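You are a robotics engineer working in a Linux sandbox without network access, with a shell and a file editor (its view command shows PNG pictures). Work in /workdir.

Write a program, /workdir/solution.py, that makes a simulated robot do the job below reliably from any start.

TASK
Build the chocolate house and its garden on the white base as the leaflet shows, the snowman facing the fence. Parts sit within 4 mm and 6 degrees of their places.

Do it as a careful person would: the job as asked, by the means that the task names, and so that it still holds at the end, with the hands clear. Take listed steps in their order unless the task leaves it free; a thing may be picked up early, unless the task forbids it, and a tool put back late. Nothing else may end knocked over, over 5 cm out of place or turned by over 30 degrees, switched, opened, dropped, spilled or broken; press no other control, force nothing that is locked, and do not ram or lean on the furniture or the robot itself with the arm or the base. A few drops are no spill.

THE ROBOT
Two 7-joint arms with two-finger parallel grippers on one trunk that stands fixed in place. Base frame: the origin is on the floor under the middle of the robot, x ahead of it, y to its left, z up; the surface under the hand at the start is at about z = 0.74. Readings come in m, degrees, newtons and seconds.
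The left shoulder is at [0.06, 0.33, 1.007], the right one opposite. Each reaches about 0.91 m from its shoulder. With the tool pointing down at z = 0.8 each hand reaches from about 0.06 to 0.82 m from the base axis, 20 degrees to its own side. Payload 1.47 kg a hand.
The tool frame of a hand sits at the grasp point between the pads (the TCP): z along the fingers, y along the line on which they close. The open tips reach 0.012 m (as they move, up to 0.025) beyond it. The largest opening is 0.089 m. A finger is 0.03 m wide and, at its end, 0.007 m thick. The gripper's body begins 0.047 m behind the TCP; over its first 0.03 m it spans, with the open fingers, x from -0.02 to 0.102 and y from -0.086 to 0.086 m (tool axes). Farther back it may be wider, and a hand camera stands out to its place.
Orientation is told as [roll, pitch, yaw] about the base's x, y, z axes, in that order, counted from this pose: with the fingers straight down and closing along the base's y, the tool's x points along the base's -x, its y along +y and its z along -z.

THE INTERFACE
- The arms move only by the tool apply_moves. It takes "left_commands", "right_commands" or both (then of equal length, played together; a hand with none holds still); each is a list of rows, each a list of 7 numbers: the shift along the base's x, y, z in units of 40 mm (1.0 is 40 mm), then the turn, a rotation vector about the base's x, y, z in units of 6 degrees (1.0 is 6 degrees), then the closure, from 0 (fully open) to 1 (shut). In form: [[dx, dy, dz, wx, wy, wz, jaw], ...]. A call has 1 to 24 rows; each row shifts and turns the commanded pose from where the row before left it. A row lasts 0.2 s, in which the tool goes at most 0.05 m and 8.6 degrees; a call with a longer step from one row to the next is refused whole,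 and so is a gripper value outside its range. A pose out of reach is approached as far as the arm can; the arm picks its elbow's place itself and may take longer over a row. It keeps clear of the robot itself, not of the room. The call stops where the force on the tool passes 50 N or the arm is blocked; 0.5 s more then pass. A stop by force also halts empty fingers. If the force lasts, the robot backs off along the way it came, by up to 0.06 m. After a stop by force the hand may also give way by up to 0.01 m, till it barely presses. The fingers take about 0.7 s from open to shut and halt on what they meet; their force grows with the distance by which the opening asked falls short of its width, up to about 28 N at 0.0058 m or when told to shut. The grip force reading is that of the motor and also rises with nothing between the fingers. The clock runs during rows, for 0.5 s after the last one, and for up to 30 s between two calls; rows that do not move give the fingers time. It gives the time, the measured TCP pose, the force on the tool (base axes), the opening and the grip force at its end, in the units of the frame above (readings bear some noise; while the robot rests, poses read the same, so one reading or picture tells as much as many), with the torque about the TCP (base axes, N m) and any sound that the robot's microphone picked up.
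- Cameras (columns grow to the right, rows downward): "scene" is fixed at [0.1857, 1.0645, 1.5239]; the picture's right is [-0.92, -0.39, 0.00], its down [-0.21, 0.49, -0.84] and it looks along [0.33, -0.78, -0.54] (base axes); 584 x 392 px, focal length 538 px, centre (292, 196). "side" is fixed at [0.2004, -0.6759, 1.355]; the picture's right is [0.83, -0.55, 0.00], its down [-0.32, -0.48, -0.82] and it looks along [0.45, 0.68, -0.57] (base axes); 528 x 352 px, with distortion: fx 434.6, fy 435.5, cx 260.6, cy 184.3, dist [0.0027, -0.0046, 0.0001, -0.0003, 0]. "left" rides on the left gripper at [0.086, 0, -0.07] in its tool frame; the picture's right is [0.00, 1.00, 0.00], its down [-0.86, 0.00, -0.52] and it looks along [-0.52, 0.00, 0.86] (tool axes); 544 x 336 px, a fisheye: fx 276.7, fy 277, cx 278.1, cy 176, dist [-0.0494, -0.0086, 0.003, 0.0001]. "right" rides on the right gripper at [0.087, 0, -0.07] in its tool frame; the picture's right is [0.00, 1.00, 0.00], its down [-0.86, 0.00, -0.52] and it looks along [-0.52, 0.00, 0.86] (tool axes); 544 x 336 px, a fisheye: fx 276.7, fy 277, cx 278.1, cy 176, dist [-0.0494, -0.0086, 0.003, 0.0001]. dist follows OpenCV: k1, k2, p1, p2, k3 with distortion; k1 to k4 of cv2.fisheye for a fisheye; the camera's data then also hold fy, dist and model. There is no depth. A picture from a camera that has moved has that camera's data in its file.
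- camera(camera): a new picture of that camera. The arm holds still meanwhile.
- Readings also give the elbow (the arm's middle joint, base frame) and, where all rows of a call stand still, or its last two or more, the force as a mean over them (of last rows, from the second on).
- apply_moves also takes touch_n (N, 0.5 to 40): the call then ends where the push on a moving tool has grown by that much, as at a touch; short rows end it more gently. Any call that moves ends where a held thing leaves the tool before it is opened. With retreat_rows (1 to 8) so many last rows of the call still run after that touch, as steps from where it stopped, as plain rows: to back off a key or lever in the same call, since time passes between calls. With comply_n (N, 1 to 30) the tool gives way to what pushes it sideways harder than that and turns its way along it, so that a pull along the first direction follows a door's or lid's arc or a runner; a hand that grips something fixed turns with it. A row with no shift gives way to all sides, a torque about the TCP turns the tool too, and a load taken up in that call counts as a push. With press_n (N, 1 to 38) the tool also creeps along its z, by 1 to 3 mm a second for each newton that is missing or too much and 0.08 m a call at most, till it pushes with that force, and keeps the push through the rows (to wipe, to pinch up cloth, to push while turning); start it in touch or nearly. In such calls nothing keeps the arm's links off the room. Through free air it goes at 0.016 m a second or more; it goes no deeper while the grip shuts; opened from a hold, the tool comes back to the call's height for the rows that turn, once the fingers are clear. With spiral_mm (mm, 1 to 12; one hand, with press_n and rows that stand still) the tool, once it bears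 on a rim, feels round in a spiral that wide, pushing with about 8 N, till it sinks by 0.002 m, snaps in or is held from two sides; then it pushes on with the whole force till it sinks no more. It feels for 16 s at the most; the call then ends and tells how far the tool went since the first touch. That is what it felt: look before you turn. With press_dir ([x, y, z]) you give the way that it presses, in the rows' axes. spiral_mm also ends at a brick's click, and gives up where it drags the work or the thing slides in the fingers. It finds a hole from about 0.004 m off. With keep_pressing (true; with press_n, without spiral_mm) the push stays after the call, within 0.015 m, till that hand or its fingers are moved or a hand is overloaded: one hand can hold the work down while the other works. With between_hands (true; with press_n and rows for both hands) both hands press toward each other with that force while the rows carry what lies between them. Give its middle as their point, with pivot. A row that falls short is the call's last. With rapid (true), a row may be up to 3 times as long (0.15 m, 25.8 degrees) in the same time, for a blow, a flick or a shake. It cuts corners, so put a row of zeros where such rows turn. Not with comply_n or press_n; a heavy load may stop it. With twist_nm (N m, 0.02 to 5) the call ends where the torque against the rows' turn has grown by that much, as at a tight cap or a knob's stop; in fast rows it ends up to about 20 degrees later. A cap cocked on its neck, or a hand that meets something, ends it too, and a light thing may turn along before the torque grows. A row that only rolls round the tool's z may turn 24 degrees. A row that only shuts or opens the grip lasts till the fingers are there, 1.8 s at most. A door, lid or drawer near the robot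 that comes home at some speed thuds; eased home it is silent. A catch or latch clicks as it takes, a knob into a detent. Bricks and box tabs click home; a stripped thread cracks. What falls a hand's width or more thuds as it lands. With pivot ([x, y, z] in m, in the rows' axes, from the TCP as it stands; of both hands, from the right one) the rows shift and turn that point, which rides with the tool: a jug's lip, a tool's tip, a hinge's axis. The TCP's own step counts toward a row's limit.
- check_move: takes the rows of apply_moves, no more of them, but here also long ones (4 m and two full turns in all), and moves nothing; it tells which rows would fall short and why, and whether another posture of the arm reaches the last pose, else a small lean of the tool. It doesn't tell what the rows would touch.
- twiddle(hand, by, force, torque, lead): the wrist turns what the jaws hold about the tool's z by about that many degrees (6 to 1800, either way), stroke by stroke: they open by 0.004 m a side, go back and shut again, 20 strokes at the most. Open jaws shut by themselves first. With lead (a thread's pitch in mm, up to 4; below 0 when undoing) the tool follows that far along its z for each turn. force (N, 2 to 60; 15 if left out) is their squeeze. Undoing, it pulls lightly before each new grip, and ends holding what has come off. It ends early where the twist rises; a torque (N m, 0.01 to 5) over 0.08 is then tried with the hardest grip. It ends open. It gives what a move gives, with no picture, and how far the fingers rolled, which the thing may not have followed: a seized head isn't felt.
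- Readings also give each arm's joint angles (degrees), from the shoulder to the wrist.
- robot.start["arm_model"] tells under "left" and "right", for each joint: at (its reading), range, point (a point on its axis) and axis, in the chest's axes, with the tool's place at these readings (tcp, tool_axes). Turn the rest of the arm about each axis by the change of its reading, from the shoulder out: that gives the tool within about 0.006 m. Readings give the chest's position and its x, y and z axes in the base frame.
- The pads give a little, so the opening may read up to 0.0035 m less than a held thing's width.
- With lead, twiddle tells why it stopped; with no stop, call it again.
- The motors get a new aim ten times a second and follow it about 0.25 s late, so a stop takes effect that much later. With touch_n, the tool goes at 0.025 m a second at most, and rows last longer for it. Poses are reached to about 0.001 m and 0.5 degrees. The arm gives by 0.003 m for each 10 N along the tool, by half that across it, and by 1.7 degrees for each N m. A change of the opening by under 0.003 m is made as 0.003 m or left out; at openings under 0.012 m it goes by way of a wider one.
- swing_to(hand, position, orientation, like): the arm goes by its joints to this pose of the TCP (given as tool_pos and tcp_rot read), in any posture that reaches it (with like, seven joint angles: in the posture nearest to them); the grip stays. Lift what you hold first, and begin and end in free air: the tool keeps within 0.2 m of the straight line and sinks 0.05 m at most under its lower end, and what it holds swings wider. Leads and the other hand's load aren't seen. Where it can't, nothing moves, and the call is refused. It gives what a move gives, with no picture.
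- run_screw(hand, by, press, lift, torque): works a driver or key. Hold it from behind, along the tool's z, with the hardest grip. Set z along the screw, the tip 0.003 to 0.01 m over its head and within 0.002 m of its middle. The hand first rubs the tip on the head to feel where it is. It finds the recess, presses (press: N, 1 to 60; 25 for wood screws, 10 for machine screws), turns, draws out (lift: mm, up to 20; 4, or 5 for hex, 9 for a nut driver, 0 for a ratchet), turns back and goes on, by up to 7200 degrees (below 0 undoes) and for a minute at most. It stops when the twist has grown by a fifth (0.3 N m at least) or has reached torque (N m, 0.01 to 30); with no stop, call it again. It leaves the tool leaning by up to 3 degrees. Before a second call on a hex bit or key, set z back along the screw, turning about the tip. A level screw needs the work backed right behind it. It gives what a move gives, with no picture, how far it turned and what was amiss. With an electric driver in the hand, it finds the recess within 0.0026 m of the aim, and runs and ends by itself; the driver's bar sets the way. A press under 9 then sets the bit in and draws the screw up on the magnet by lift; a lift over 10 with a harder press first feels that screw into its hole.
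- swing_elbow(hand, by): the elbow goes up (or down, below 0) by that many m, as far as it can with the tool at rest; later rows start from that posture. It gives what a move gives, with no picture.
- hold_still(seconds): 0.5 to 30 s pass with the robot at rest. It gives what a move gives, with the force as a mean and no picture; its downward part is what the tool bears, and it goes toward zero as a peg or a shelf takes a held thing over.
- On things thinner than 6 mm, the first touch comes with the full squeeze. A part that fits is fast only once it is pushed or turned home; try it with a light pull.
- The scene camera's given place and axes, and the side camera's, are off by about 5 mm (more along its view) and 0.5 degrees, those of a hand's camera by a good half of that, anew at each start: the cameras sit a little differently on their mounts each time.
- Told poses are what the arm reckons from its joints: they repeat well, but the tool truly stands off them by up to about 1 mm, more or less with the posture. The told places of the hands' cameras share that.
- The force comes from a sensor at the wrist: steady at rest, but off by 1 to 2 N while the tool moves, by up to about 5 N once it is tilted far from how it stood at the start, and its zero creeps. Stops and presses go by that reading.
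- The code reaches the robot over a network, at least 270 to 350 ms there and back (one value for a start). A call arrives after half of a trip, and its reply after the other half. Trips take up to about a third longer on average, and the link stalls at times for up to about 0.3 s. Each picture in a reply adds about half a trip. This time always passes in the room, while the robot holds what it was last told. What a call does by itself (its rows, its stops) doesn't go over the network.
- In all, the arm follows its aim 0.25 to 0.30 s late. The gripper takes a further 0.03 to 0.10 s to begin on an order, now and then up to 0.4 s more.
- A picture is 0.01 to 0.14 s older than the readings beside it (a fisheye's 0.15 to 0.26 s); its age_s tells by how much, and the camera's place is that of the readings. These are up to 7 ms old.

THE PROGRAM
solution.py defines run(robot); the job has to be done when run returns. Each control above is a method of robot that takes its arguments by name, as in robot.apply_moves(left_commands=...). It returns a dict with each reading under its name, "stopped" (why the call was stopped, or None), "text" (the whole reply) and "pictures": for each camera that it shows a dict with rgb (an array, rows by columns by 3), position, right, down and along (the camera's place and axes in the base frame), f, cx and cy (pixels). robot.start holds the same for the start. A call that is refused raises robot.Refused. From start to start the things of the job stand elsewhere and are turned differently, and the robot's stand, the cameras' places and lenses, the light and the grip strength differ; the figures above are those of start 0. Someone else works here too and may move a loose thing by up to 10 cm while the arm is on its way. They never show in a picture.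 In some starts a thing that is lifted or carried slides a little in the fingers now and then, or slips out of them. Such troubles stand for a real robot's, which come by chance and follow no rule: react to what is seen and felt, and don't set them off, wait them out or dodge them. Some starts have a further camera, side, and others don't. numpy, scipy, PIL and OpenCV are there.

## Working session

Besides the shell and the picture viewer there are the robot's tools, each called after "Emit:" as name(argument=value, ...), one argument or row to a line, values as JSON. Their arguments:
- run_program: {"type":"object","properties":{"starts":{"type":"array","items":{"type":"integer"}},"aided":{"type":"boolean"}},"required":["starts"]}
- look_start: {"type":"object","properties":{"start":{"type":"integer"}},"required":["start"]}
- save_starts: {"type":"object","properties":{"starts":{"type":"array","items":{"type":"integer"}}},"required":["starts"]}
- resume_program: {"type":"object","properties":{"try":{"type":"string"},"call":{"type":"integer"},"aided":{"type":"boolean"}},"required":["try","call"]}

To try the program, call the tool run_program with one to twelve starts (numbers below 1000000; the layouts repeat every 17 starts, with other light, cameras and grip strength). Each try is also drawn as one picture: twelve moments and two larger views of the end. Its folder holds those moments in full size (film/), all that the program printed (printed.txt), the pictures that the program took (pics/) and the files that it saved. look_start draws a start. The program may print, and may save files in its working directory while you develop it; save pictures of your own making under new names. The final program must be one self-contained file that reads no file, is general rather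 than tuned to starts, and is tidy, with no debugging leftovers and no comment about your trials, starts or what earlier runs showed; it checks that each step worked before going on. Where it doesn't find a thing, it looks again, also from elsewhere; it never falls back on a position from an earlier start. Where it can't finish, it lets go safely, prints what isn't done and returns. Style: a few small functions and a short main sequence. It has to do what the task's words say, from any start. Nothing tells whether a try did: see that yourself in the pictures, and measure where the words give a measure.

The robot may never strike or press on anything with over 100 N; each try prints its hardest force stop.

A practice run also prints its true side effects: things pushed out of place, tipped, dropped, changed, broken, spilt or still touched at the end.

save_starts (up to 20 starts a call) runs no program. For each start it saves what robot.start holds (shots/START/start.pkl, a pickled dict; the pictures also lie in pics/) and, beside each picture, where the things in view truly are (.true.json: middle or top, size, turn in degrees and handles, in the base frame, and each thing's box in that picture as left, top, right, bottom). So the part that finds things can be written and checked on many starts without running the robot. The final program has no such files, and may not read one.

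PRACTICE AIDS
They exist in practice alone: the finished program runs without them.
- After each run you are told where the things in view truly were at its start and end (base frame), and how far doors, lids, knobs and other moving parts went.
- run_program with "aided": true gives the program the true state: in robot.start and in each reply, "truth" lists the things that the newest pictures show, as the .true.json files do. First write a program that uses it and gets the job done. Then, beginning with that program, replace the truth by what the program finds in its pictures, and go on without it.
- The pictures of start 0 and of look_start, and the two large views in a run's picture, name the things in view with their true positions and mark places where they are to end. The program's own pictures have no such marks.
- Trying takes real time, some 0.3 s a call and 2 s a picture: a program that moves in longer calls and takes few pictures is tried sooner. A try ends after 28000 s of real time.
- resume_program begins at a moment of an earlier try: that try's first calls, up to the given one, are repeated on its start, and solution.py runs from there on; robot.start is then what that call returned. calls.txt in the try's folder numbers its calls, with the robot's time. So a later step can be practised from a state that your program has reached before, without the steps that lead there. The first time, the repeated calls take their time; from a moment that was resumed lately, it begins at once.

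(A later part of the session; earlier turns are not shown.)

```bash
cd /workdir; cat src/c_vision.py
```

```text
# ---------------------------------------------------------------- seeing

CELL = 4.0
WORKSPACE = np.stack(np.mgrid[280:860:CELL, -560:561:CELL, -2:115:CELL], axis=-1).astype(np.float32)

# Brightness, redness and blueness on a log scale against the table's wood, with their spread.
TONES = {"wood": ((0, 0, 0), (0.35, 0.05, 0.06)), "board": ((-0.15, 0.1, -0.1), (0.35, 0.05, 0.06)),
         "white": ((0.5, -0.14, 0.2), (0.35, 0.04, 0.05)), "cream": ((0.3, -0.09, 0.08), (0.3, 0.035, 0.05)),
         "brown": ((-0.7, 0.25, -0.08), (0.3, 0.08, 0.09)), "dark": ((-1.1, 0.12, 0.1), (0.33, 0.09, 0.08)),
         "red": ((-0.4, 0.65, 0.2), (0.4, 0.2, 0.12)), "green": ((-0.6, -0.5, -0.32), (0.4, 0.17, 0.14)),
         "orange": ((-0.35, 0.28, -0.42), (0.35, 0.12, 0.11)), "candy": ((0.05, 0.15, 0.2), (0.35, 0.14, 0.08))}


def sample(image, pixels):
    pixels = pixels.astype(np.float32)
    return cv2.remap(image, pixels[..., 0], pixels[..., 1], cv2.INTER_CUBIC, borderMode=cv2.BORDER_REPLICATE)


def told_camera(picture):
    pose = shift(*1000 * np.array(picture["position"]))
    pose[:3, :3] = Rotation.from_matrix(np.array([picture[k] for k in ("right", "down", "along")]).T).as_matrix()
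    return pose


class View:
    """A picture from a hand's fisheye camera, with that hand in the way."""

    def __init__(self, picture, camera, hand):
        self.rgb = np.asarray(picture["rgb"], np.float32)
        self.focal = np.array([picture["f"], picture.get("fy", picture["f"])])
        self.centre = np.array([picture["cx"], picture["cy"]])
        self.lens = np.r_[np.array(picture["dist"])[3::-1], 1.0]
        self.camera, self.hand = camera, hand
        lit = (cv2.blur(self.rgb.max(2), (3, 3)) > 9).astype(np.uint8)
        self.field = cv2.erode(cv2.fillConvexPoly(0 * lit, cv2.convexHull(cv2.findNonZero(lit)), 1),
                               np.ones((9, 9), np.uint8), borderValue=0)
        self.clear = self.without(self.field, [Thing("fingers", Shape(hand.shape.solids[:4]), hand.pose)])
        self.likeness = self.cells = None

    def pixels(self, points):
        local = (points - self.camera[:3, 3]) @ self.camera[:3, :3]
        angle = np.minimum(np.arctan2(norm(local[..., :2], axis=-1), local[..., 2]), 1.5)
        return unit(local[..., :2]) * (angle * np.polyval(self.lens, angle ** 2))[..., None] * self.focal + self.centre

    def without(self, mask, things):
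        """A mask of the picture with some things cut out."""
        mask = mask.copy()
        for thing in things:
            for solid in thing.shape.solids:
                cv2.fillConvexPoly(mask, cv2.convexHull(np.int32(self.pixels(carry(thing.pose, solid.edges[:, 0])))), 0)
        return mask

    @staticmethod
    def shows(pixels, mask):
        column, row = np.clip(pixels.round().astype(int), 0, np.array(mask.shape[::-1]) - 1).T
        return mask[row, column].T > 0

    def colours(self, points, others):
        """The colour at each point; nan where the point is hidden."""
        pixels, sight = self.pixels(points), points - self.camera[:3, 3]
        seen = self.shows(pixels, self.clear)
        for other in others:
            seen &= other.entry(self.camera[:3, 3], unit(sight)) > norm(sight, axis=1) - 1
        return np.where(seen[:, None], sample(self.rgb, pixels[None])[0].clip(0), np.nan)

    def tones(self, table):
        """For each colour of the kit, how much each pixel looks like it, taking the table's wood as the measure."""
        if self.likeness is None:
            level = np.log(cv2.GaussianBlur(self.rgb, (0, 0), 0.8) + 8)
            tone = np.dstack([level.mean(2), level[..., 0] - level[..., 1], level[..., 2] - level[..., 1]])
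            wood = self.pixels(WORKSPACE[:, :, 0].reshape(-1, 3) + (0, 0, table))
            column, row = wood[self.shows(wood, self.clear)].round().astype(int).T
            tone -= np.median(tone[row, column], axis=0)
            near = {name: np.exp(-0.5 * (((tone - mean) / spread) ** 2).sum(2)) for name, (mean, spread) in TONES.items()}
            total = sum(near.values()) + 0.003
            self.likeness = {name: np.float32(value / total) for name, value in near.items()}
        return self.likeness

    def workspace(self, table):
        """For each cell of the space over the table: its pixel's number, and how much this view counts for it."""
        if self.cells is None:
            points = WORKSPACE + (0, 0, table)
            column, row = np.moveaxis(self.pixels(points).round().astype(np.int32), -1, 0)
            height, width = self.field.shape
            inside = (row >= 0) & (row < height) & (column >= 0) & (column < width)
            closeness = (380 / norm(points - self.camera[:3, 3], axis=-1).clip(200)) ** 3
            self.cells = inside * (row * width + column), np.float16(inside * closeness)
        return self.cells

    def outline(self, thing, others):
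        """The points of a thing's outline that the picture should show, with the direction out of the thing."""
        eye = self.camera[:3, 3]
        edges = thing.shape.edges if thing.shape.marks is None else thing.shape.marks
        points = carry(thing.pose, edges[:, 0])
        tangent, first, second, outward = np.moveaxis(edges[:, 1:] @ thing.pose[:3, :3].T, 1, 0)
        sight = points - eye
        normal = unit(np.cross(tangent, sight))
        normal *= np.sign((normal * outward).sum(1))[:, None]
        keep = ((first * sight).sum(1) * (second * sight).sum(1) < 0) & self.shows(self.pixels(points), self.field)
        keep &= norm(np.cross(tangent, unit(sight)), axis=1) > 0.25
        points, normal, sight = points[keep], normal[keep], sight[keep]
        depth = norm(sight, axis=1)
        inner, outer = (unit(unit(sight) + side * 1.5 / self.focal[0] * normal) for side in (-1, 1))
        seen = np.ones(len(points), bool)
        if thing.shape.marks is None:
            seen = np.isinf(thing.entry(eye, outer))
        for other in [self.hand] + others:
            if other is not thing:
                seen &= (other.entry(eye, inner) > depth - 1) & (other.entry(eye, outer) > depth - 1)
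        return points[seen], normal[seen]


class Trace:
    """The strength of edges found across the outline of some things in one view."""
    STEP = 0.25

    def __init__(self, view, things, others, reach):
        self.view = view
        self.points, normal = map(np.concatenate, zip(*[view.outline(thing, others) for thing in things]))
        self.start = view.pixels(self.points)
        along = unit(view.pixels(self.points + 0.1 * unit(np.cross(normal, self.points - view.camera[:3, 3])))
                     - self.start)
        self.across = along[:, ::-1] * (1, -1)
        self.across *= np.sign(((view.pixels(self.points + 0.1 * normal) - self.start) * self.across).sum(1))[:, None]
        self.offsets = np.arange(-reach - 2, reach + 2.01, self.STEP)
        self.strength = np.zeros((len(self.points), len(self.offsets)))
        if len(self.points):
            line = self.start[:, None] + self.offsets[:, None] * self.across[:, None]
            profile = sum(sample(view.rgb, line + k * along[:, None]) for k in (-1, 0, 1)) / 3
            slope = ndimage.gaussian_filter1d(profile, 2.5, axis=1, order=1) / self.STEP
            strength = norm(slope, axis=2) if things[0].shape.marks is None else np.maximum(-slope.sum(2) / 1.73, 0)
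            self.strength = strength / (norm(profile, axis=2).mean(1, keepdims=True) + 60)

    def moved(self, change):
        """How many pixels each point goes across its edge when the things are moved."""
        return ((self.view.pixels(carry(change, self.points)) - self.start) * self.across).sum(1)

    def nearest(self, expected):
        """The offset of the clear edge closest to the expected one; nan where there is none."""
        before, here, after = self.strength[:, :-2], self.strength[:, 1:-1], self.strength[:, 2:]
        peak = (here > before) & (here >= after) & (here > 0.018)
        peak &= here > 0.45 * ndimage.maximum_filter1d(here, 13, axis=1)
        place = self.offsets[1:-1] + self.STEP * 0.5 * (before - after) / np.minimum(before - 2 * here + after, -1e-9)
        miss = np.where(peak, abs(place - expected[:, None]), np.inf)
        return np.where(peak.any(1), place[np.arange(len(place)), miss.argmin(1)], np.nan)


def best_trial(traces, slopes, spans):
    """The step that lays the outline on the most edges, sought on ever finer grids."""
    count = int(min(15, 7000 ** (1 / len(spans)))) | 1
    grid = np.array(list(itertools.product(np.linspace(-1, 1, count), repeat=len(spans))))
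    rows = np.arange(0, len(slopes), 1 + len(slopes) // 400)
    strength, slopes = np.concatenate([trace.strength for trace in traces])[rows], slopes[rows]
    best = np.zeros(len(spans))
    for zoom in (1.0, 0.3):
        blur = max(1.0, zoom * np.median(norm(slopes * spans, axis=1)) / count / Trace.STEP)
        score = ndimage.gaussian_filter1d(strength / (strength + 0.04), blur, axis=1)
        score -= score.mean(1, keepdims=True)
        trials = best + zoom * spans * grid
        columns = np.rint(trials @ slopes.T / Trace.STEP + score.shape[1] // 2).astype(int)
        inside = (columns >= 0) & (columns < score.shape[1])
        best = trials[(score[np.arange(len(rows)), columns * inside] * inside).sum(1).argmax()]
    return best


def fit(thing, views, others, spans, traced=None):
    """Move a thing so that its outline, or that of what it carries, lies on the pictures' edges.

    spans holds how far it may be off along and about its own axes. Returns the share of the outline that is met."""
    spans = np.array(spans, float)
    free = np.flatnonzero(spans)
    total, share = np.zeros(len(free)), 0.0

    def change(step):
        return thing.pose @ twist(step @ np.eye(6)[free]) @ inv(thing.pose)

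    for stage in range(3):
        traces = [Trace(view, traced or [thing], others, 3 if stage else 16) for view in views]
        slopes = np.array([np.concatenate([trace.moved(change(0.01 * axis)) for trace in traces]) / 0.01
                           for axis in np.eye(len(free))]).T
        if len(slopes) < 12:
            return 0.0
        step = np.r_[np.zeros(len(free)) if stage else best_trial(traces, slopes, spans[free]), 0.0]
        slopes = np.c_[slopes, np.ones(len(slopes))]
        ends = np.cumsum([len(trace.points) for trace in traces])[:-1]
        prior = np.diag(np.r_[1 / spans[free] ** 2, 10.0])
        for scale in (1.5, 1.0, 0.7, 0.5, 0.5):
            expected = slopes @ step
            found = np.concatenate([t.nearest(e) for t, e in zip(traces, np.split(expected, ends))])
            miss = np.nan_to_num(found - expected, nan=99.0)
            weighted = slopes.T / (1 + (miss / scale) ** 2) ** 2
            step += np.linalg.solve(weighted @ slopes + prior, weighted @ miss - prior @ (step + np.r_[total, 0]))
        thing.pose, total, share = change(step[:-1]) @ thing.pose, total + step[:-1], np.mean(abs(miss) < 0.8)
    return share


def colour_probes(thing, traced):
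    """For each colour, points in a thing's frame that should show it, and points that lie just beside it."""
    random, probes = np.random.default_rng(0), {}
    for part in traced:
        for solid in filter(lambda solid: solid.colour, part.shape.solids):
            margin = (14, 14, 0) if part.upright else 14
            points = random.uniform(solid.corners.min(0) - margin, solid.corners.max(0) + margin, (6000, 3))
            points = points[(points[:, 2] > SOCKET) | (part is thing)]
            outside = np.min([other.depths(points) for other in part.shape.solids if other.colour == solid.colour], axis=0)
            for group, chosen in zip(probes.setdefault(solid.colour, ([], [])), (solid.depths(points) < -0.5, outside > 6)):
                group.extend(carry(inv(thing.pose) @ part.pose, points[chosen][:int(min(solid.radius, 70))]))
    return {colour: [np.float32(group) for group in groups] for colour, groups in probes.items()}


def colour_volume(colour, views, known, table):
    """How much each cell of the workspace shows a colour, going by the pixels that no known thing explains."""
    total, weight = 0.0, 0.3
    for view in views:
        pixel, closeness = view.workspace(table)
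        counts = np.float32(view.without(view.clear, known)).ravel()[pixel] * closeness
        total, weight = total + counts * view.tones(table)[colour].ravel()[pixel], weight + counts
    return total / weight


def likely_poses(thing, traced, views, known, table, count=5):
    """The poses anywhere on the table at which the colours match best, each with its score."""
    random, probes = np.random.default_rng(0), colour_probes(thing, traced)
    volumes = {colour: colour_volume(colour, views, known, table) for colour in probes}
    main = max(probes, key=lambda colour: len(probes[colour][0]))
    middle, corner = probes[main][0].mean(0), WORKSPACE[0, 0, 0] + (0, 0, table)
    turning, shifting = np.array([(0, 0, 1), (1, 1, 0)] if thing.upright else [(1, 1, 1)] * 2)

    def scores(turns, places):
        def shown(colour, points):
            cells = np.rint((places[:, None] - corner + (points - middle) @ turns.as_matrix().transpose(0, 2, 1)) / CELL)
            index = np.ravel_multi_index(np.moveaxis(cells.astype(int), -1, 0), WORKSPACE.shape[:3], mode="clip")
            return (volumes[colour].ravel()[index] * (cells[..., 2] >= 0)).mean(1)
        return np.prod([(shown(colour, inside) - 0.8 * shown(colour, beside)).clip(0) + 0.02
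                        for colour, (inside, beside) in probes.items()], axis=0) ** (1 / len(probes))

    def climb(spin, place):
        for spread in (14, 10, 7, 5, 3, 2):
            steps = spread * random.normal(size=(100, 6)) * (np.arange(100) > 0)[:, None]
            turns, places = Rotation.from_rotvec(2 * steps[:, 3:] * turning, True) * spin, place + steps[:, :3] * shifting
            found = scores(turns, places)
            spin, place = turns[found.argmax()], places[found.argmax()]
        return shift(*place) @ twist(np.r_[0, 0, 0, spin.as_rotvec(True)]) @ shift(*-middle), found.max()

    chance = np.float64(volumes[main].ravel()) ** 3 + 1e-12
    anchors = WORKSPACE.reshape(-1, 3)[random.choice(chance.size, 12000, p=chance / chance.sum())] + (0, 0, table)
    turns = Rotation.from_quat(random.normal(size=(len(anchors), 4)) * np.r_[turning, 1])
    places = anchors - turns.apply(random.choice(probes[main][0], len(anchors)) - middle)
    places[:, shifting == 0] = thing.pose[2, 3] + middle[2]
    seeds = spread_out(places, scores(turns, places), 40, 4)
    found = [climb(turns[seed], places[seed]) for seed in seeds]
    return [found[index] for index in spread_out(np.array([carry(pose, middle) for pose, _ in found]),
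                                                 np.array([score for _, score in found]), count, 1)]


def spread_out(places, scores, count, crowd):
    """The numbers of the places that score best, with no more than a crowd of them close together."""
    chosen = []
    for index in np.argsort(-scores):
        if len(chosen) < count and (norm(places[chosen] - places[index], axis=1) < 30).sum() < crowd:
            chosen.append(index)
    return chosen


def face_icing(thing, views, others, icing, flip, across):
    """Flip a model, or leave it, so that its lines of icing lie on the white in the pictures."""
    def brightness(pose):
        colours = np.concatenate([view.colours(carry(pose, icing), others) for view in views]).mean(1)
        return np.nansum(colours) / (np.isfinite(colours).sum() + 1)

    thing.pose = max(thing.pose, thing.pose @ flip, key=lambda pose: max(brightness(pose @ slip) for slip in across))
    return True


def face_roof(roof, views, others):
    """The scallops on a roof bulge toward its eave."""
    scallops = np.array([(x + 6 * abs(np.sin(np.pi * y / 19.5)) ** 0.7, y, 11)
                         for x in (-27, -9.6, 7.8, 25.2) for y in np.r_[-58:-19:1.5, 20:59:1.5]])
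    return face_icing(roof, views, others, scallops, turn("z", 180), [shift(x) for x in np.arange(-3, 3.1, 0.5)])


def face_wall(wall, views, others):
    """The windows of a side wall lie above its middle."""
    bars = np.array([(x, y, z) for x in np.r_[-27:-8, 9:28] for y in (-4, 4) for z in (22, 33, 44)])
    flip = shift(0, 0, 61) @ turn("y", 180)
    return wall.upright or face_icing(wall, views, others, bars, flip, [shift(0, 0, z) for z in (-0.7, 0, 0.7)])


def face_wafer(wafer, views, others):
    """A wafer is the same all round, so its model is rolled upright."""
    roll = -np.degrees(np.arctan2(*wafer.pose[2, 1:3]))
    wafer.pose = wafer.pose @ shift(*WAFER.middle) @ turn("x", roll) @ shift(*-WAFER.middle)
    return True


def face_head(head, views, others):
    """Turn the head's model so that its nose lies on the orange in the pictures, or else points away unseen."""
    yaws = np.arange(360)
    strip = np.array([(x, -y, 18.3) for x in (0, -4, 4) for y in np.arange(13, 18.1)])
    points = np.concatenate([carry(head.pose @ turn("z", yaw), strip) for yaw in yaws])
    hiding = [Thing("skull", Shape(HEAD.solids[:-1]), head.pose)] + [other for other in others if other is not head]
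    score = 0.0
    for view in views:
        level = np.log(view.colours(points, hiding) + 8).reshape(len(yaws), 3, -1, 3)
        orange = level[..., 0] - level[..., 2]
        score += np.nan_to_num(orange[:, 0] - np.fmax(orange[:, 1], orange[:, 2])).mean(1)
    score = ndimage.gaussian_filter1d(score, 2, mode="wrap")
    seen = score.max() > 0.2
    behind = bearing(carry(inv(head.pose), np.mean([view.camera[:3, 3] for view in views], axis=0))) - 90
    head.pose = head.pose @ turn("z", yaws[score.argmax()] if seen else behind)
    return seen
```

```bash
cd /workdir; cat src/d_arm.py src/e_parts.py
```

```text
# ---------------------------------------------------------------- the arms

FULL_OPENING = 88.9
CLEAR_HEIGHT, TRAVEL_HEIGHT = 900.0, 1000.0


class Chain:
    """An arm's kinematics, for postures with the elbow up."""

    def __init__(self, start, side):
        model, chest = start["arm_model"][side], np.array(start["chest axes"])
        origin = 1000 * np.array(start["chest position"])
        self.at, self.limits = np.array(model["at"]), np.array(model["range"])
        self.points = 1000 * np.array(model["point"]) @ chest + origin
        self.axes = unit(np.array(model["axis"]) @ chest)
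        self.tool = shift(*1000 * np.array(model["tcp"]) @ chest + origin)
        self.tool[:3, :3] = Rotation.from_matrix((np.array(model["tool_axes"]) @ chest).T).as_matrix()
        self.shoulder = self.points[0]

    def forward(self, joints):
        """The tool's pose and each joint's point and axis, for a stack of postures."""
        pose, points, axes = np.tile(np.eye(4), (len(joints), 1, 1)), [], []
        for point, axis, angles in zip(self.points, self.axes, (joints - self.at).T):
            points.append(pose[:, :3] @ np.r_[point, 1])
            axes.append(pose[:, :3, :3] @ axis)
            link = np.tile(np.eye(4), (len(joints), 1, 1))
            link[:, :3, :3] = Rotation.from_rotvec(angles[:, None] * axis, degrees=True).as_matrix()
            link[:, :3, 3] = point - link[:, :3, :3] @ point
            pose = pose @ link
        return pose @ self.tool, np.stack(points, 1), np.stack(axes, 1)

    def solve(self, goals):
        """Joint angles for a stack of tool poses, and the strain of each: 0 at ease, 1 or more out of reach."""
        goals = np.array(goals)
        wrist = goals[:, :3, 3] - 200 * goals[:, :3, 2] - self.shoulder
        joints = np.tile([0.0, 10, 0, 95, 0, 70, 0], (len(goals), 1))
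        joints[:, 0] = np.degrees(np.arctan2(wrist[:, 1], wrist[:, 0])) * np.sign(self.axes[0, 2])
        for step in range(30):
            pose, points, axes = self.forward(joints)
            spin = Rotation.from_matrix(goals[:, :3, :3] @ pose[:, :3, :3].transpose(0, 2, 1)).as_rotvec()
            error = np.c_[goals[:, :3, 3] - pose[:, :3, 3], 250 * spin]
            slopes = np.concatenate([np.cross(axes, pose[:, None, :3, 3] - points), 250 * axes], axis=2)
            slopes[:, slice(0, 6) if step < 3 else 2] = 0
            change = np.linalg.solve(slopes @ slopes.transpose(0, 2, 1) + 300 * np.eye(7), slopes @ error[..., None])
            joints += np.degrees(change[..., 0]).clip(-(60 if step < 3 else 20), 60 if step < 3 else 20)
        joints = (joints + 180) % 360 - 180
        room = np.minimum(joints - self.limits[:, 0], self.limits[:, 1] - joints).min(1)
        stretch = norm(points[:, 5] - self.shoulder, axis=1)
        trunk = np.clip(points[:, 5], *np.sort([self.shoulder * (1, 0, 1), self.shoulder * (1, -1, 1)], axis=0))
        strain = np.max([(stretch - 570) / 78, (330 - stretch) / 70, (25 - room) / 20, (40 - abs(joints[:, 5])) / 25,
                         (280 - norm(points[:, 5] - trunk, axis=1)) / 70, norm(error, axis=1) - 1], axis=0)
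        return joints, strain.clip(0)


class Arm:
    """One arm with its gripper and camera."""

    def __init__(self, robot, side):
        self.robot, self.side, self.chain = robot, side, Chain(robot.start, side)
        self.sign = 1 if side == "left" else -1
        self.bias, self.part, self.hold = np.zeros(6), None, None
        self.read(robot.start)
        self.opening = min(self.width, FULL_OPENING)
        mount = inv(self.pose) @ told_camera(robot.start["pictures"][side])
        self.told_mount = self.mount = (shift(mount[0, 3], 0, mount[2, 3]) @ turn("y", np.degrees(np.arcsin(mount[0, 2])))
                                        @ turn("z", 90))

    def read(self, reply):
        self.reading = shift(*1000 * np.array(reply[self.side + "_tool_pos"]))
        self.reading[:3, :3] = Rotation.from_euler("xyz", reply[self.side + "_tcp_rot"], degrees=True).as_matrix()
        self.pose = stepped(self.reading @ DOWN, self.bias)
        self.width = 1000 * reply[self.side + "_gripper_width"]
        self.squeeze = reply[self.side + "_grip_force"]
        if self.part and "left the tool" in (reply["stopped"] or ""):
            raise Lost(self.forget())
        return reply["stopped"]

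    def forget(self):
        """Note that the part is no longer in the hand."""
        part, self.part = self.part, None
        part.put_on(None)
        return part

    def play(self, steps, **options):
        """Play shifts and turns; return why the robot stopped early, if it did."""
        jaw = float(np.clip(1 - self.opening / FULL_OPENING, 0, 1))
        rows = [[*map(float, np.array(step) / (40, 40, 40, 6, 6, 6)), jaw] for step in steps]
        for first in range(0, len(rows), 24):
            reply = self.robot.apply_moves(**{self.side + "_commands": rows[first:first + 24]}, **options)
            if self.read(reply):
                return reply["stopped"]
        return None

    def line(self, *goals, stride=40.0, **options):
        """Go straight from pose to pose, by stride mm a row at most, and settle."""
        steps = []
        for start, goal in zip((self.pose, *goals), goals):
            step = gap(start, goal)
            count = int(max(norm(step[:3]) / stride, norm(step[3:]) / 7)) + 1
            steps += [step / count] * count + [np.zeros(6)]
        return self.play(steps + [np.zeros(6)], **options)

    def nudge(self, goal):
        """Make a small correction as part of a larger move, since the arm ignores steps that are too fine."""
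        askew = norm(gap(self.pose, goal)[5]) > 0.18 or norm(gap(self.pose, goal)[3:]) > 0.7
        self.line(stepped(goal, [0, 0, 4, 0, 0, 1.5 * askew]), goal, touch_n=7)

    def grip(self, opening):
        self.opening = opening
        self.play([np.zeros(6)])

    def grips(self, width):
        """Whether the fingers bear on something that wide, once they have come to rest."""
        for _ in range(4):
            before = self.width
            self.read(self.robot.hold_still(seconds=0.5))
            if abs(self.width - before) < 0.3:
                break
        return abs(self.width - width) < 3 and self.squeeze > 0.7

    def reaches(self, poses):
        return self.chain.solve(poses)[1] < 1

    def aloft(self, pose):
        """The nearest pose at travelling height that is easy to reach."""
        inward = unit((self.chain.shoulder - pose[:3, 3]) * (1, 1, 0))
        poses = [shift(*back * inward) @ raised(pose, TRAVEL_HEIGHT) for back in range(0, 161, 20)]
        return poses[(self.chain.solve(poses)[1] + 0.05 * np.arange(len(poses))).argmin()]

    def swing(self, goal):
        """Go by the joints, with the elbow up; False if the robot finds no way."""
        turned_by = Rotation.from_matrix((goal @ DOWN)[:3, :3]).as_euler("xyz", degrees=True)
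        try:
            self.read(self.robot.swing_to(hand=self.side, position=(goal[:3, 3] / 1000).tolist(),
                                          orientation=turned_by.tolist(), like=self.chain.solve([goal])[0][0].tolist()))
        except self.robot.Refused:
            return False
        return True

    def cross(self, goal, splits=3):
        """Swing to a pose at travelling height, in shorter legs where one would dip or is refused."""
        way = self.chain.forward(np.linspace(*self.chain.solve([self.pose, goal])[0], 9))[0]
        if (way[:, 2, 3].min() > TRAVEL_HEIGHT - 35 or not splits) and self.swing(goal):
            return
        if not splits:
            raise Trouble(f"the {self.side} arm finds no way")
        self.cross(self.aloft(way[4]), splits - 1)
        self.cross(goal, splits - 1)

    def travel(self, goal):
        """Go straight up, across at travelling height and straight down to a pose in free air."""
        if self.pose[2, 3] < TRAVEL_HEIGHT - 10:
            self.line(raised(self.pose, CLEAR_HEIGHT), self.aloft(self.pose))
        self.cross(self.aloft(goal))
        stopped = self.line(raised(goal, CLEAR_HEIGHT), goal) if norm(gap(self.pose, goal)) > 3 else None
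        if norm(gap(self.pose, goal)) > 6:
            raise Trouble(f"the {self.side} arm fell short: {stopped}")

    def park(self):
        pose = tool_pose((280, 500 * self.sign, 1060), 0)
        if norm(gap(self.pose, pose)) > 10:
            self.travel(pose)

    def look(self):
        """Take a picture. Its camera's place tells the tool's pose more finely than the readings do."""
        picture = self.robot.camera(camera=self.side)["pictures"][self.side]
        self.pose = told_camera(picture) @ inv(self.told_mount)
        self.bias = gap(self.reading @ DOWN, self.pose)
        return View(picture, self.pose @ self.mount, Thing("hand", hand_shape(round(self.width)), self.pose))


def raised(pose, height):
    return shift(0, 0, max(0, height - pose[2, 3])) @ pose


def tool_pose(place, yaw, lean=0.0):
    """The tool at a place with its camera toward yaw, leaning toward the camera's side."""
    return shift(*place) @ turn("z", yaw) @ turn("y", lean) @ turn("x", 180)


def feel_height(arm, base):
    """The height of the base's top, by a light touch."""
    outward = unit((base.pose[:3, 3] - arm.chain.shoulder) * (1, 1, 0))
    tool = tool_pose(base.pose[:3, 3] - 40 * outward + (0, 0, fingertip(arm.opening)), bearing(outward) - 45 * arm.sign)
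    arm.travel(shift(0, 0, 15) @ tool)
    for _ in range(6):
        before = arm.pose[2, 3]
        touched = arm.line(shift(0, 0, -15) @ tool, stride=0.7, touch_n=4)
        if touched and before - arm.pose[2, 3] < 1:
            return before - fingertip(arm.width)
    raise Trouble("the base can't be felt")


def calibrate(arm, base):
    """Find how the camera truly sits on the hand, from looks at the base from all round. Returns those looks."""
    outward = (base.pose[:3, 3] - arm.chain.shoulder) * (1, 1, 0)
    above = base.pose[:3, 3] + (0, 0, 130) - unit(outward) * max(0, norm(outward) - 620)
    poses = [tool_pose(above, bearing(outward) + yaw) for yaw in (-135, -45, 45, 135)]
    poses += [tool_pose(above + (0, 0, 10) - 70 * unit(outward), bearing(outward) + yaw, lean)
              for yaw, lean in ((150, 12), (0, -35))]
    looks = []
    for pose in itertools.compress(poses, arm.reaches(poses)):
        arm.travel(pose)
        view, seen = arm.look(), base.at(base.pose)
        fit(seen, [view], [], (14, 14, 8, 0, 0, 3))
        if fit(seen, [view], [], (2, 2, 2, 1, 1, 1)) > 0.6:
            points = view.outline(seen, [])[0][::3]
            looks.append((view, carry(inv(seen.pose), points), view.pixels(points)))
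    if len(looks) < 4:
        raise Trouble(f"the {arm.side} camera doesn't see the base well")

    def misses(guess):
        for view, _, _ in looks:
            view.camera = view.hand.pose @ arm.mount @ twist(guess[:6])
        pose = base.pose @ shift(*guess[6:8]) @ turn("z", guess[8])
        return np.concatenate([(view.pixels(carry(pose, points)) - pixels).ravel() for view, points, pixels in looks]
                              + [guess[:6] * (0.3, 0.3, 0.3, 3, 3, 3)])

    best = least_squares(misses, np.zeros(9), loss="soft_l1", f_scale=0.7).x
    arm.mount = arm.mount @ twist(best[:6])
    base.pose = base.pose @ shift(*best[6:8]) @ turn("z", best[8])
    return [view for view, _, _ in looks]


# ---------------------------------------------------------------- the parts, their seats and how they are held

HALF_FINGER = 15.5


class Hold:
    """A way to hold a part: the fingertips' place on it, the hand's yaw and lean, and the width between the pads."""

    def __init__(self, place, yaw, lean, width, frame=np.eye(4)):
        self.pose = frame @ tool_pose(place, yaw, lean) @ shift(0, 0, -fingertip(width))
        self.width, self.effort = width, 0.6 * abs(sine(lean)) + 2 * (abs(lean) > 36)
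        self.opening, self.release = (min(width + room, FULL_OPENING) for room in (14, 7))


class Kind:
    """A kind of part.

    turns: the turns about its own z axis that leave it the same. face: finds which way it faces.
    give: by how much a soft part is squeezed. depth: how deep it goes into its seat.
    slant: how far it comes in sideways for each mm down. slide: how far it is slid home along its x axis.
    rests: further slots in which it may wait to be taken anew."""

    def __init__(self, name, shape, seats, holds, turns=(0, 180), face=None, give=0.0, depth=SOCKET, slant=0.0,
                 slide=0.0, rests=()):
        self.name, self.shape, self.seats, self.holds, self.face = name, shape, seats, holds, face
        self.turns = [turn("z", angle) for angle in turns]
        self.give, self.depth, self.slant, self.slide, self.rests = give, depth, np.r_[0, slant, 1], slide, rests


class Part(Thing):
    def __init__(self, kind, pose, carrier=None):
        super().__init__(kind.name, kind.shape, pose, carrier)
        self.kind, self.seat, self.setbacks = kind, None, collections.Counter()


def around(height, width, reach=15, leans=(0, 12, -12, 24, -24)):
    """Holds with the fingertips reaching so far beyond a point on the part's axis."""
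    return [Hold((-reach * sine(lean), 0, height - reach * sine(90 + lean)), 0, lean, width) for lean in leans]


def down_to(height, width, leans, yaws=(0,), reach=0):
    """Holds with the fingertips' lowest corners at that height."""
    return [Hold(carry(turn("z", yaw), np.array([-reach * sine(lean), 0, height + HALF_FINGER * abs(sine(lean))])),
                 yaw, lean, width) for yaw in yaws for lean in leans]


def lying(height, width, reach=2.5, yaws=(90,), frame=np.eye(4)):
    """Holds by which a fallen part is stood up: the fingertips' corners reach so far beyond a point on its axis."""
    return [Hold(carry(turn("z", yaw), np.array([np.sign(lean) * (HALF_FINGER * sine(90 + lean) - reach), 0,
                                                 height - HALF_FINGER * abs(sine(lean))])), yaw, lean, width, frame)
            for yaw in yaws for lean in (-56, -49, 38, 45, 56)]


def sockets(*places, yaw=0):
    return [shift(x, y, -SOCKET) @ turn("z", yaw) for x, y in places]


ANY_TURN = range(0, 360, 15)
RIDGE = shift(0, 22, 100 - SOCKET)
HOOK = shift(59, 0, 55.8) @ turn("y", SLOPE)

FENCES = Kind("fence", FENCE, sockets((-80, -74), (80, -74)), around(35, 7, 8, (0, 10, -10, 20, -20)) + lying(27.5, 70))
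GABLES = Kind("gable", GABLE, sockets((0, 68.5), (0, -24.5)), around(80, 7) + lying(6, 5, frame=HOOK))
WALLS = Kind("side wall", WALL, sockets((-46.5, 22), (46.5, 22), yaw=90),
             around(54, 7, leans=(0, 10, -10)) + lying(45, 81), face=face_wall)
DOORS = Kind("door", DOOR, sockets((0, -34.5)),
             [Hold((0, 4.3 - 15 * sine(90 + lean), 25 - 15 * sine(lean)), -90, lean, 28) for lean in (10, 15, 20)]
             + lying(36, 28), slant=-0.2, rests=FENCES.seats)
ROOFS = Kind("roof", ROOF, [RIDGE @ turn("z", yaw) @ turn("y", SLOPE) @ shift(36.3, 0, -3.7) for yaw in (0, 180)],
             down_to(12.7, 24, (0, 12, -12, 24, -24, 36, -36), (0, 180), 16), turns=(0,), face=face_roof, slide=5.5)
WAFERS = Kind("wafer", WAFER, [RIDGE @ shift(0, 0, 3.5) @ turn("z", 90)], down_to(2.5, 12, (0, 7, -7, 14, -14)),
              face=face_wafer, give=1.5)
TREES = Kind("tree", TREE, sockets((-101, 45), (101, 45)), around(64, 7) + lying(42, 38), rests=FENCES.seats)
BODIES = Kind("snowman's body", BODY, [shift(97, -25, -6.5)], around(23, 34, 8) + lying(28, 34, 14),
              turns=ANY_TURN, give=2.5, depth=6.5)
HEADS = Kind("snowman's head", HEAD, [shift(97, -25, 26)],
             down_to(31, 15, (0, 12, -12, 22, -22), ANY_TURN) + lying(27, 23.5, 10, ANY_TURN),
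             turns=(0,), face=face_head, give=2, depth=6.5)
STICKS = Kind("candy stick", STICK, sockets((-26, -74), (26, -74)), around(52, 10) + lying(42, 10, 4), turns=ANY_TURN)

LEAFLET = [GABLES, WALLS, DOORS, ROOFS, WAFERS, TREES, BODIES, HEADS, STICKS, FENCES]
ON_RACK = [(DOORS, 0, -84), (WALLS, 0, -42), (WALLS, 0, 0), (GABLES, 0, 42), (GABLES, 0, 84)]
ON_TRAY = [(TREES, -47, 77), (TREES, 47, 77), (FENCES, -47, 33), (FENCES, 47, 33), (STICKS, -72, -19), (STICKS, -26, -19)]
```

```bash
cd /workdir; cat src/f_scene.py src/g_plan.py
```

```text
# ---------------------------------------------------------------- the table and what is on it

Guess = collections.namedtuple("Guess", "merit share pose upright views")
LOOKING_OPENING = 21.0
CLEAR, PRESENT = 0.55, 0.42


class Scene:
    """Both arms, and what is known of the things on the table."""

    def __init__(self, robot):
        self.arms = [Arm(robot, side) for side in ("left", "right")]
        self.table, self.back = 740.0, 650.0
        self.base = Thing("base", BASE, shift(0, 0, self.table + BOARD))
        self.things = [self.base]

    def explore(self):
        """Find the base, calibrate the cameras on it and then find all the rest."""
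        self.find(self.base, [arm.look() for arm in self.arms], clear=0.3)
        views = []
        for arm in self.free_arms(self.base.middle):
            self.use(arm)
            arm.opening = LOOKING_OPENING
            if not views:
                self.table = feel_height(arm, self.base) - BOARD
                self.base.pose[2, 3] = self.table + BOARD
            views += calibrate(arm, self.base) + self.survey(arm)
        rack, tray = (Thing(*board, shift(0, 0, self.table + BOARD)) for board in (("rack", RACK), ("tray", TRAY)))
        for board, load in ((rack, ON_RACK), (tray, ON_TRAY)):
            self.things += [board] + [Part(kind, shift(x, y, -SOCKET), board) for kind, x, y in load]
            self.find(board, views)
        self.things.append(Part(WAFERS, shift(0, -77.3, 0), tray))
        for kind in (ROOFS, ROOFS, BODIES, HEADS):
            self.things.append(Part(kind, shift(0, 0, self.table)))
            self.find(self.things[-1], views)

    def parts(self, kind):
        return [thing for thing in self.things if thing.shape is kind.shape]

    def load(self, thing):
        """The parts that stand on the rack or the tray."""
        return [] if thing is self.base else [part for part in self.things if part.carrier is thing]

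    def bounds(self):
        """The table, and the space behind the farthest thing, where the leaflet stands."""
        return [Thing("table", BEYOND, shift(0, 0, self.table)),
                Thing("leaflet", BEYOND, shift(self.back + 15, 0, self.table) @ turn("y", -75))]

    def free_arms(self, place):
        return sorted([arm for arm in self.arms if not arm.part], key=lambda arm: norm(arm.chain.shoulder - place))

    def use(self, arm):
        for other in self.arms:
            if other is not arm:
                other.park()

    def survey(self, arm, further=0.0):
        """Pictures of an arm's half of the table."""
        self.use(arm)
        views = []
        for x, y, yaw, lean in ((480, 280, 180, -12), (610, 130, 180, -10), (590, 330, 0, -35), (510, 60, -25, -25)):
            arm.travel(arm.aloft(tool_pose((x + further, y * arm.sign, TRAVEL_HEIGHT), (yaw + further / 2) * arm.sign, lean)))
            views.append(arm.look())
        return views

    def look_at(self, arm, place, yaws):
        """A close view of a place, with the camera on about one of these sides."""
        above = np.r_[place[:2], self.table + 155]
        inward = unit((arm.chain.shoulder - above) * (1, 1, 0))
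        options = np.array(list(itertools.product(yaws, (0, -30, 30, -80, 80), (0, -20, 15), (0, 40, 80, 130), (0, 50))))
        poses = np.array([tool_pose(above + back * inward + (0, 0, up), yaw + off, lean) for yaw, off, lean, back, up in options])
        sight = inv(poses @ arm.mount) @ np.r_[place[:2], min(place[2], above[2] - 80), 1]
        across, down = np.degrees(np.arctan2(sight[:, :2].T, sight[:, 2]))
        costs = abs(options) @ (0, 1 / 40, 1 / 40, 1 / 80, 1 / 50) + (across / 35) ** 4 + ((down + 10) / 15) ** 4
        costs += 3 * arm.chain.solve(poses)[1] ** 4
        self.use(arm)
        arm.travel(next((pose for pose in poses[np.argsort(costs)[:60]]
                         if crowding([pose], arm.opening, self.things + self.bounds()) < 0.1), arm.aloft(poses[costs.argmin()])))
        return arm.look()

    def look_round(self, place):
        """Close views of a place from three sides."""
        arm = self.free_arms(place)[0]
        arm.opening = LOOKING_OPENING
        return [self.look_at(arm, place, [bearing(place - arm.chain.shoulder) + yaw]) for yaw in (-60, 60, 180)]

    def find(self, thing, views, fallen=False, clear=CLEAR):
        """Find a thing anywhere on the table. Till it is clear, look closer at the best guess, or from elsewhere."""
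        visited, last = [], (thing.pose, thing.upright)
        for attempt in range(9):
            guesses = sorted(self.guesses(thing, views, fallen), key=lambda guess: -guess.merit)
            if guesses and guesses[0].share > clear:
                return self.adopt(thing, guesses[0])
            thing.pose, thing.upright = last
            places = [carry(guess.pose, thing.shape.middle) for guess in guesses]
            places = [place for place in places if all(norm(place - other) > 50 for other in visited)]
            if places and attempt % 3 < 2:
                visited.append(places[0])
                views = views[-16:] + self.look_round(places[0])
            else:
                views = [view for arm in self.free_arms(thing.middle) for view in self.survey(arm, (0, 40, -50)[attempt // 3])]
        raise Trouble(f"the {thing.name} is nowhere to be seen")

    def guesses(self, thing, views, fallen):
        """Where a thing may be: where it last was or where its colours show, fitted to its outline."""
        traced = self.load(thing) or [thing]
        known = [other for other in self.things if other is not thing and other not in traced
                 and (other.carrier is not thing)]
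        starts = [(thing.pose, 0.3, thing.upright)]
        level = shift(0, 0, self.table + BOARD * (not isinstance(thing, Part)))
        for upright in (True, False)[:1 + fallen]:
            thing.pose, thing.upright = level, upright
            flip = shift(*thing.shape.middle) @ turn("z" if upright else "y", 180) @ shift(*-thing.shape.middle)
            flips = [np.eye(4)] if upright and isinstance(thing, Part) else [np.eye(4), flip]
            starts += [(pose @ spin, score, upright) for pose, score in likely_poses(thing, traced, views, known, self.table)
                       for spin in flips]
        least = max(0.08, 0.5 * max(score for _, score, _ in starts[1:]))
        for number, (thing.pose, score, thing.upright) in enumerate(starts):
            if score > least or not number:
                others = self.things
                best = sorted(views, key=lambda view: -len(view.outline(traced[-1], others)[0])
                              / norm(view.camera[:3, 3] - thing.middle) ** 2)[:3]
                share = fit(thing, best, others, thing.spans(12), traced)
                if share > 0.2 and all(thing.distance(other) > -5 for other in known if other.shape not in (BASE, RACK, TRAY)):
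                    yield Guess(score * share ** 2, share, thing.pose, thing.upright, best)

    def adopt(self, thing, guess):
        thing.pose, thing.upright = guess.pose, guess.upright
        if isinstance(thing, Part) and thing.kind.face:
            thing.kind.face(thing, guess.views, self.things)
        self.back = max(self.back, carry(thing.pose, thing.shape.points)[:, 0].max())

    def find_again(self, thing):
        """Find a thing that has been moved, or has fallen. If it stood on a board, that may have been moved."""
        views = self.look_round(thing.middle)
        if thing.carrier:
            with contextlib.suppress(Trouble):
                self.find(thing.carrier, views)
                return self.measure(thing, self.look_round(thing.middle), 2)
            thing.put_on(None)
        self.find(thing, views, fallen=isinstance(thing, Part))

    def measure(self, thing, views, doubt):
        """Fit a thing, and the board under it, to close views."""
        root = thing.carrier or thing
        before, traced = (root.pose, thing.local), self.load(root) or [root]
        fit(root, views, self.things, root.spans(doubt), traced)
        share = fit(root, views, self.things, root.spans(1).clip((1, 1, 1, 0, 0, 0)), traced)
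        if thing is not root:
            share = fit(thing, views, self.things, thing.spans(1) * (1, 1, 1, 2, 2, 2))
        if share < PRESENT:
            root.pose, thing.local = before
            raise Lost(thing)


# ---------------------------------------------------------------- choosing a hand and a hold

Move = collections.namedtuple("Move", "cost part arm hold start_turn carrier seat final")
NO_MOVE = Move(np.inf, *[None] * 7)


def crowding(tools, opening, obstacles):
    """A cost for the hand coming near things at these poses; infinite if it would run into one."""
    hands = [Thing("hand", hand_shape(opening), tool) for tool in tools]
    cost = 0.0
    for thing in obstacles:
        if thing.shape is BEYOND or norm(thing.middle[:2] - tools[0][:2, 3]) < 300:
            room = min(hand.distance(thing) for hand in hands)
            if room < -0.5:
                return np.inf
            cost += max(0.0, 1 - room / 10) ** 2 + 3 * max(0.0, 0.8 - room)
    return cost


def efforts(arm, tools):
    """How hard it is for an arm to work at each of an array of tool poses, and to rise from there."""
    costs = np.full(tools.shape[:-2], np.inf)
    steep = tools[..., 2, 2] < -0.35
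    if steep.any():
        strain, lifted = (arm.chain.solve(shift(0, 0, rise) @ tools[steep])[1] for rise in (0, 60))
        strain = np.maximum(strain, lifted)
        costs[steep] = np.where(strain < 0.95, 2 * strain ** 2 + 1.5 * (1 + tools[steep][:, 2, 2]), np.inf)
    return costs


def roomiest(tools, costs, opening, obstacles, limit):
    """The lowest cost under a limit among some tool poses, with crowding on the way in counted, and its number."""
    best = limit, None
    for index in np.argsort(costs):
        if costs[index] < best[0]:
            way = [tools[index], tools[index] @ shift(0, 0, -35), shift(0, 0, 60) @ tools[index]]
            best = min(best, (costs[index] + crowding(way, opening, obstacles), index), key=lambda option: option[0])
    return best


def best_move(scene, part, start, carrier, seat, final=True):
    """The easiest way to bring a part to a seat, on its carrier or else the table; start is None for a held part."""
    kind, obstacles = part.kind, [thing for thing in scene.things if thing is not part] + scene.bounds()
    goal = carrier.pose @ seat if carrier else seat
    options = []
    for arm in [arm for arm in scene.arms if start is not None or arm.part is part]:
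        holds = kind.holds if start is not None else [arm.hold]
        ends = np.array([[goal @ spin @ hold.pose for spin in kind.turns] for hold in holds])
        starts = np.array([[start @ spin @ hold.pose for spin in kind.turns] for hold in holds]) if start is not None else ends
        first = efforts(arm, starts) if start is not None else np.zeros((1, 1))
        second = efforts(arm, ends) + 0.15 * (1 + ends[..., :3, 0] @ unit(scene.base.middle - goal[:3, 3]))
        second += np.array([[hold.effort + part.setbacks[arm, hold, final]] for hold in holds])
        options += zip(first.min(1) + second.min(1), itertools.repeat(arm), holds, starts, first, ends, second)
    best = NO_MOVE
    for least, arm, hold, starts, first, ends, second in sorted(options, key=lambda option: option[0]):
        if least < best.cost:
            placing, end = roomiest(ends, second, hold.release, obstacles, best.cost - first.min())
            if end is not None:
                taking, begin = (0, 0) if start is None else roomiest(starts, first, hold.opening, obstacles, best.cost - placing)
                if begin is not None:
                    best = Move(taking + placing, part, arm, hold, kind.turns[begin], carrier, seat @ kind.turns[end], final)
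    return best


def rests(scene, part, seat):
    """Places where a part may wait to be taken anew: vacant slots of its own size, and clear patches of the table."""
    slots = [other for other in [*vacant(scene, part.kind), *part.kind.rests] if other is not seat and part.kind is not ROOFS]
    spots = [shift(x, y, scene.table) for x in range(340, 661, 40) for y in range(-300, 301, 40)]
    others = np.concatenate([carry(thing.pose, thing.shape.points[::5]) for thing in scene.things if thing is not part])
    room = np.array([min(120, norm(others[:, :2] - spot[:2, 3], axis=1).min()) - 0.1 * norm(spot[:2, 3] - (470, 0))
                     - 1000 * any(thing.distance(part.at(spot)) < 15 for thing in scene.things[:1]) for spot in spots])
    return ([(scene.base, slot) for slot in slots]
            + [(None, spots[index] @ turn("z", yaw)) for index in spread_out(np.array(spots)[:, :3, 3] / 4, room, 3, 1)
               for yaw in range(0, 360 // len(part.kind.turns), 45)])


def vacant(scene, kind):
    return [seat for seat in kind.seats if not any(part.seat is seat for part in scene.parts(kind))]


def plan(scene, part, seat):
    """The next move for a part: straight to its seat, or to a rest from which it can be taken there."""
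    start = None if any(arm.part is part for arm in scene.arms) else part.pose
    best = best_move(scene, part, start, scene.base, seat)
    if best.cost > 4:
        for carrier, rest in rests(scene, part, seat):
            first = best_move(scene, part, start, carrier, rest, final=False)
            detour = first.cost + (2 if carrier or part.kind is ROOFS else 3)
            if detour < best.cost:
                second = best_move(scene, part, carrier.pose @ first.seat if carrier else first.seat, scene.base, seat)
                best = min(best, first._replace(cost=detour + second.cost), key=lambda move: move.cost)
    if best.cost == np.inf:
        raise Trouble(f"no hand can bring the {part.name} to its place")
    return best


def choose(scene, kind):
    """The vacant seat that is hardest to fill, and the spare part that suits it best."""
    spare = [part for part in scene.parts(kind) if part.seat is None]
    options = [min(((best_move(scene, part, part.pose, scene.base, seat).cost, part, seat) for part in spare),
                   key=lambda option: option[0]) for seat in vacant(scene, kind)]
    return max(options, key=lambda option: option[0])[1:]
```

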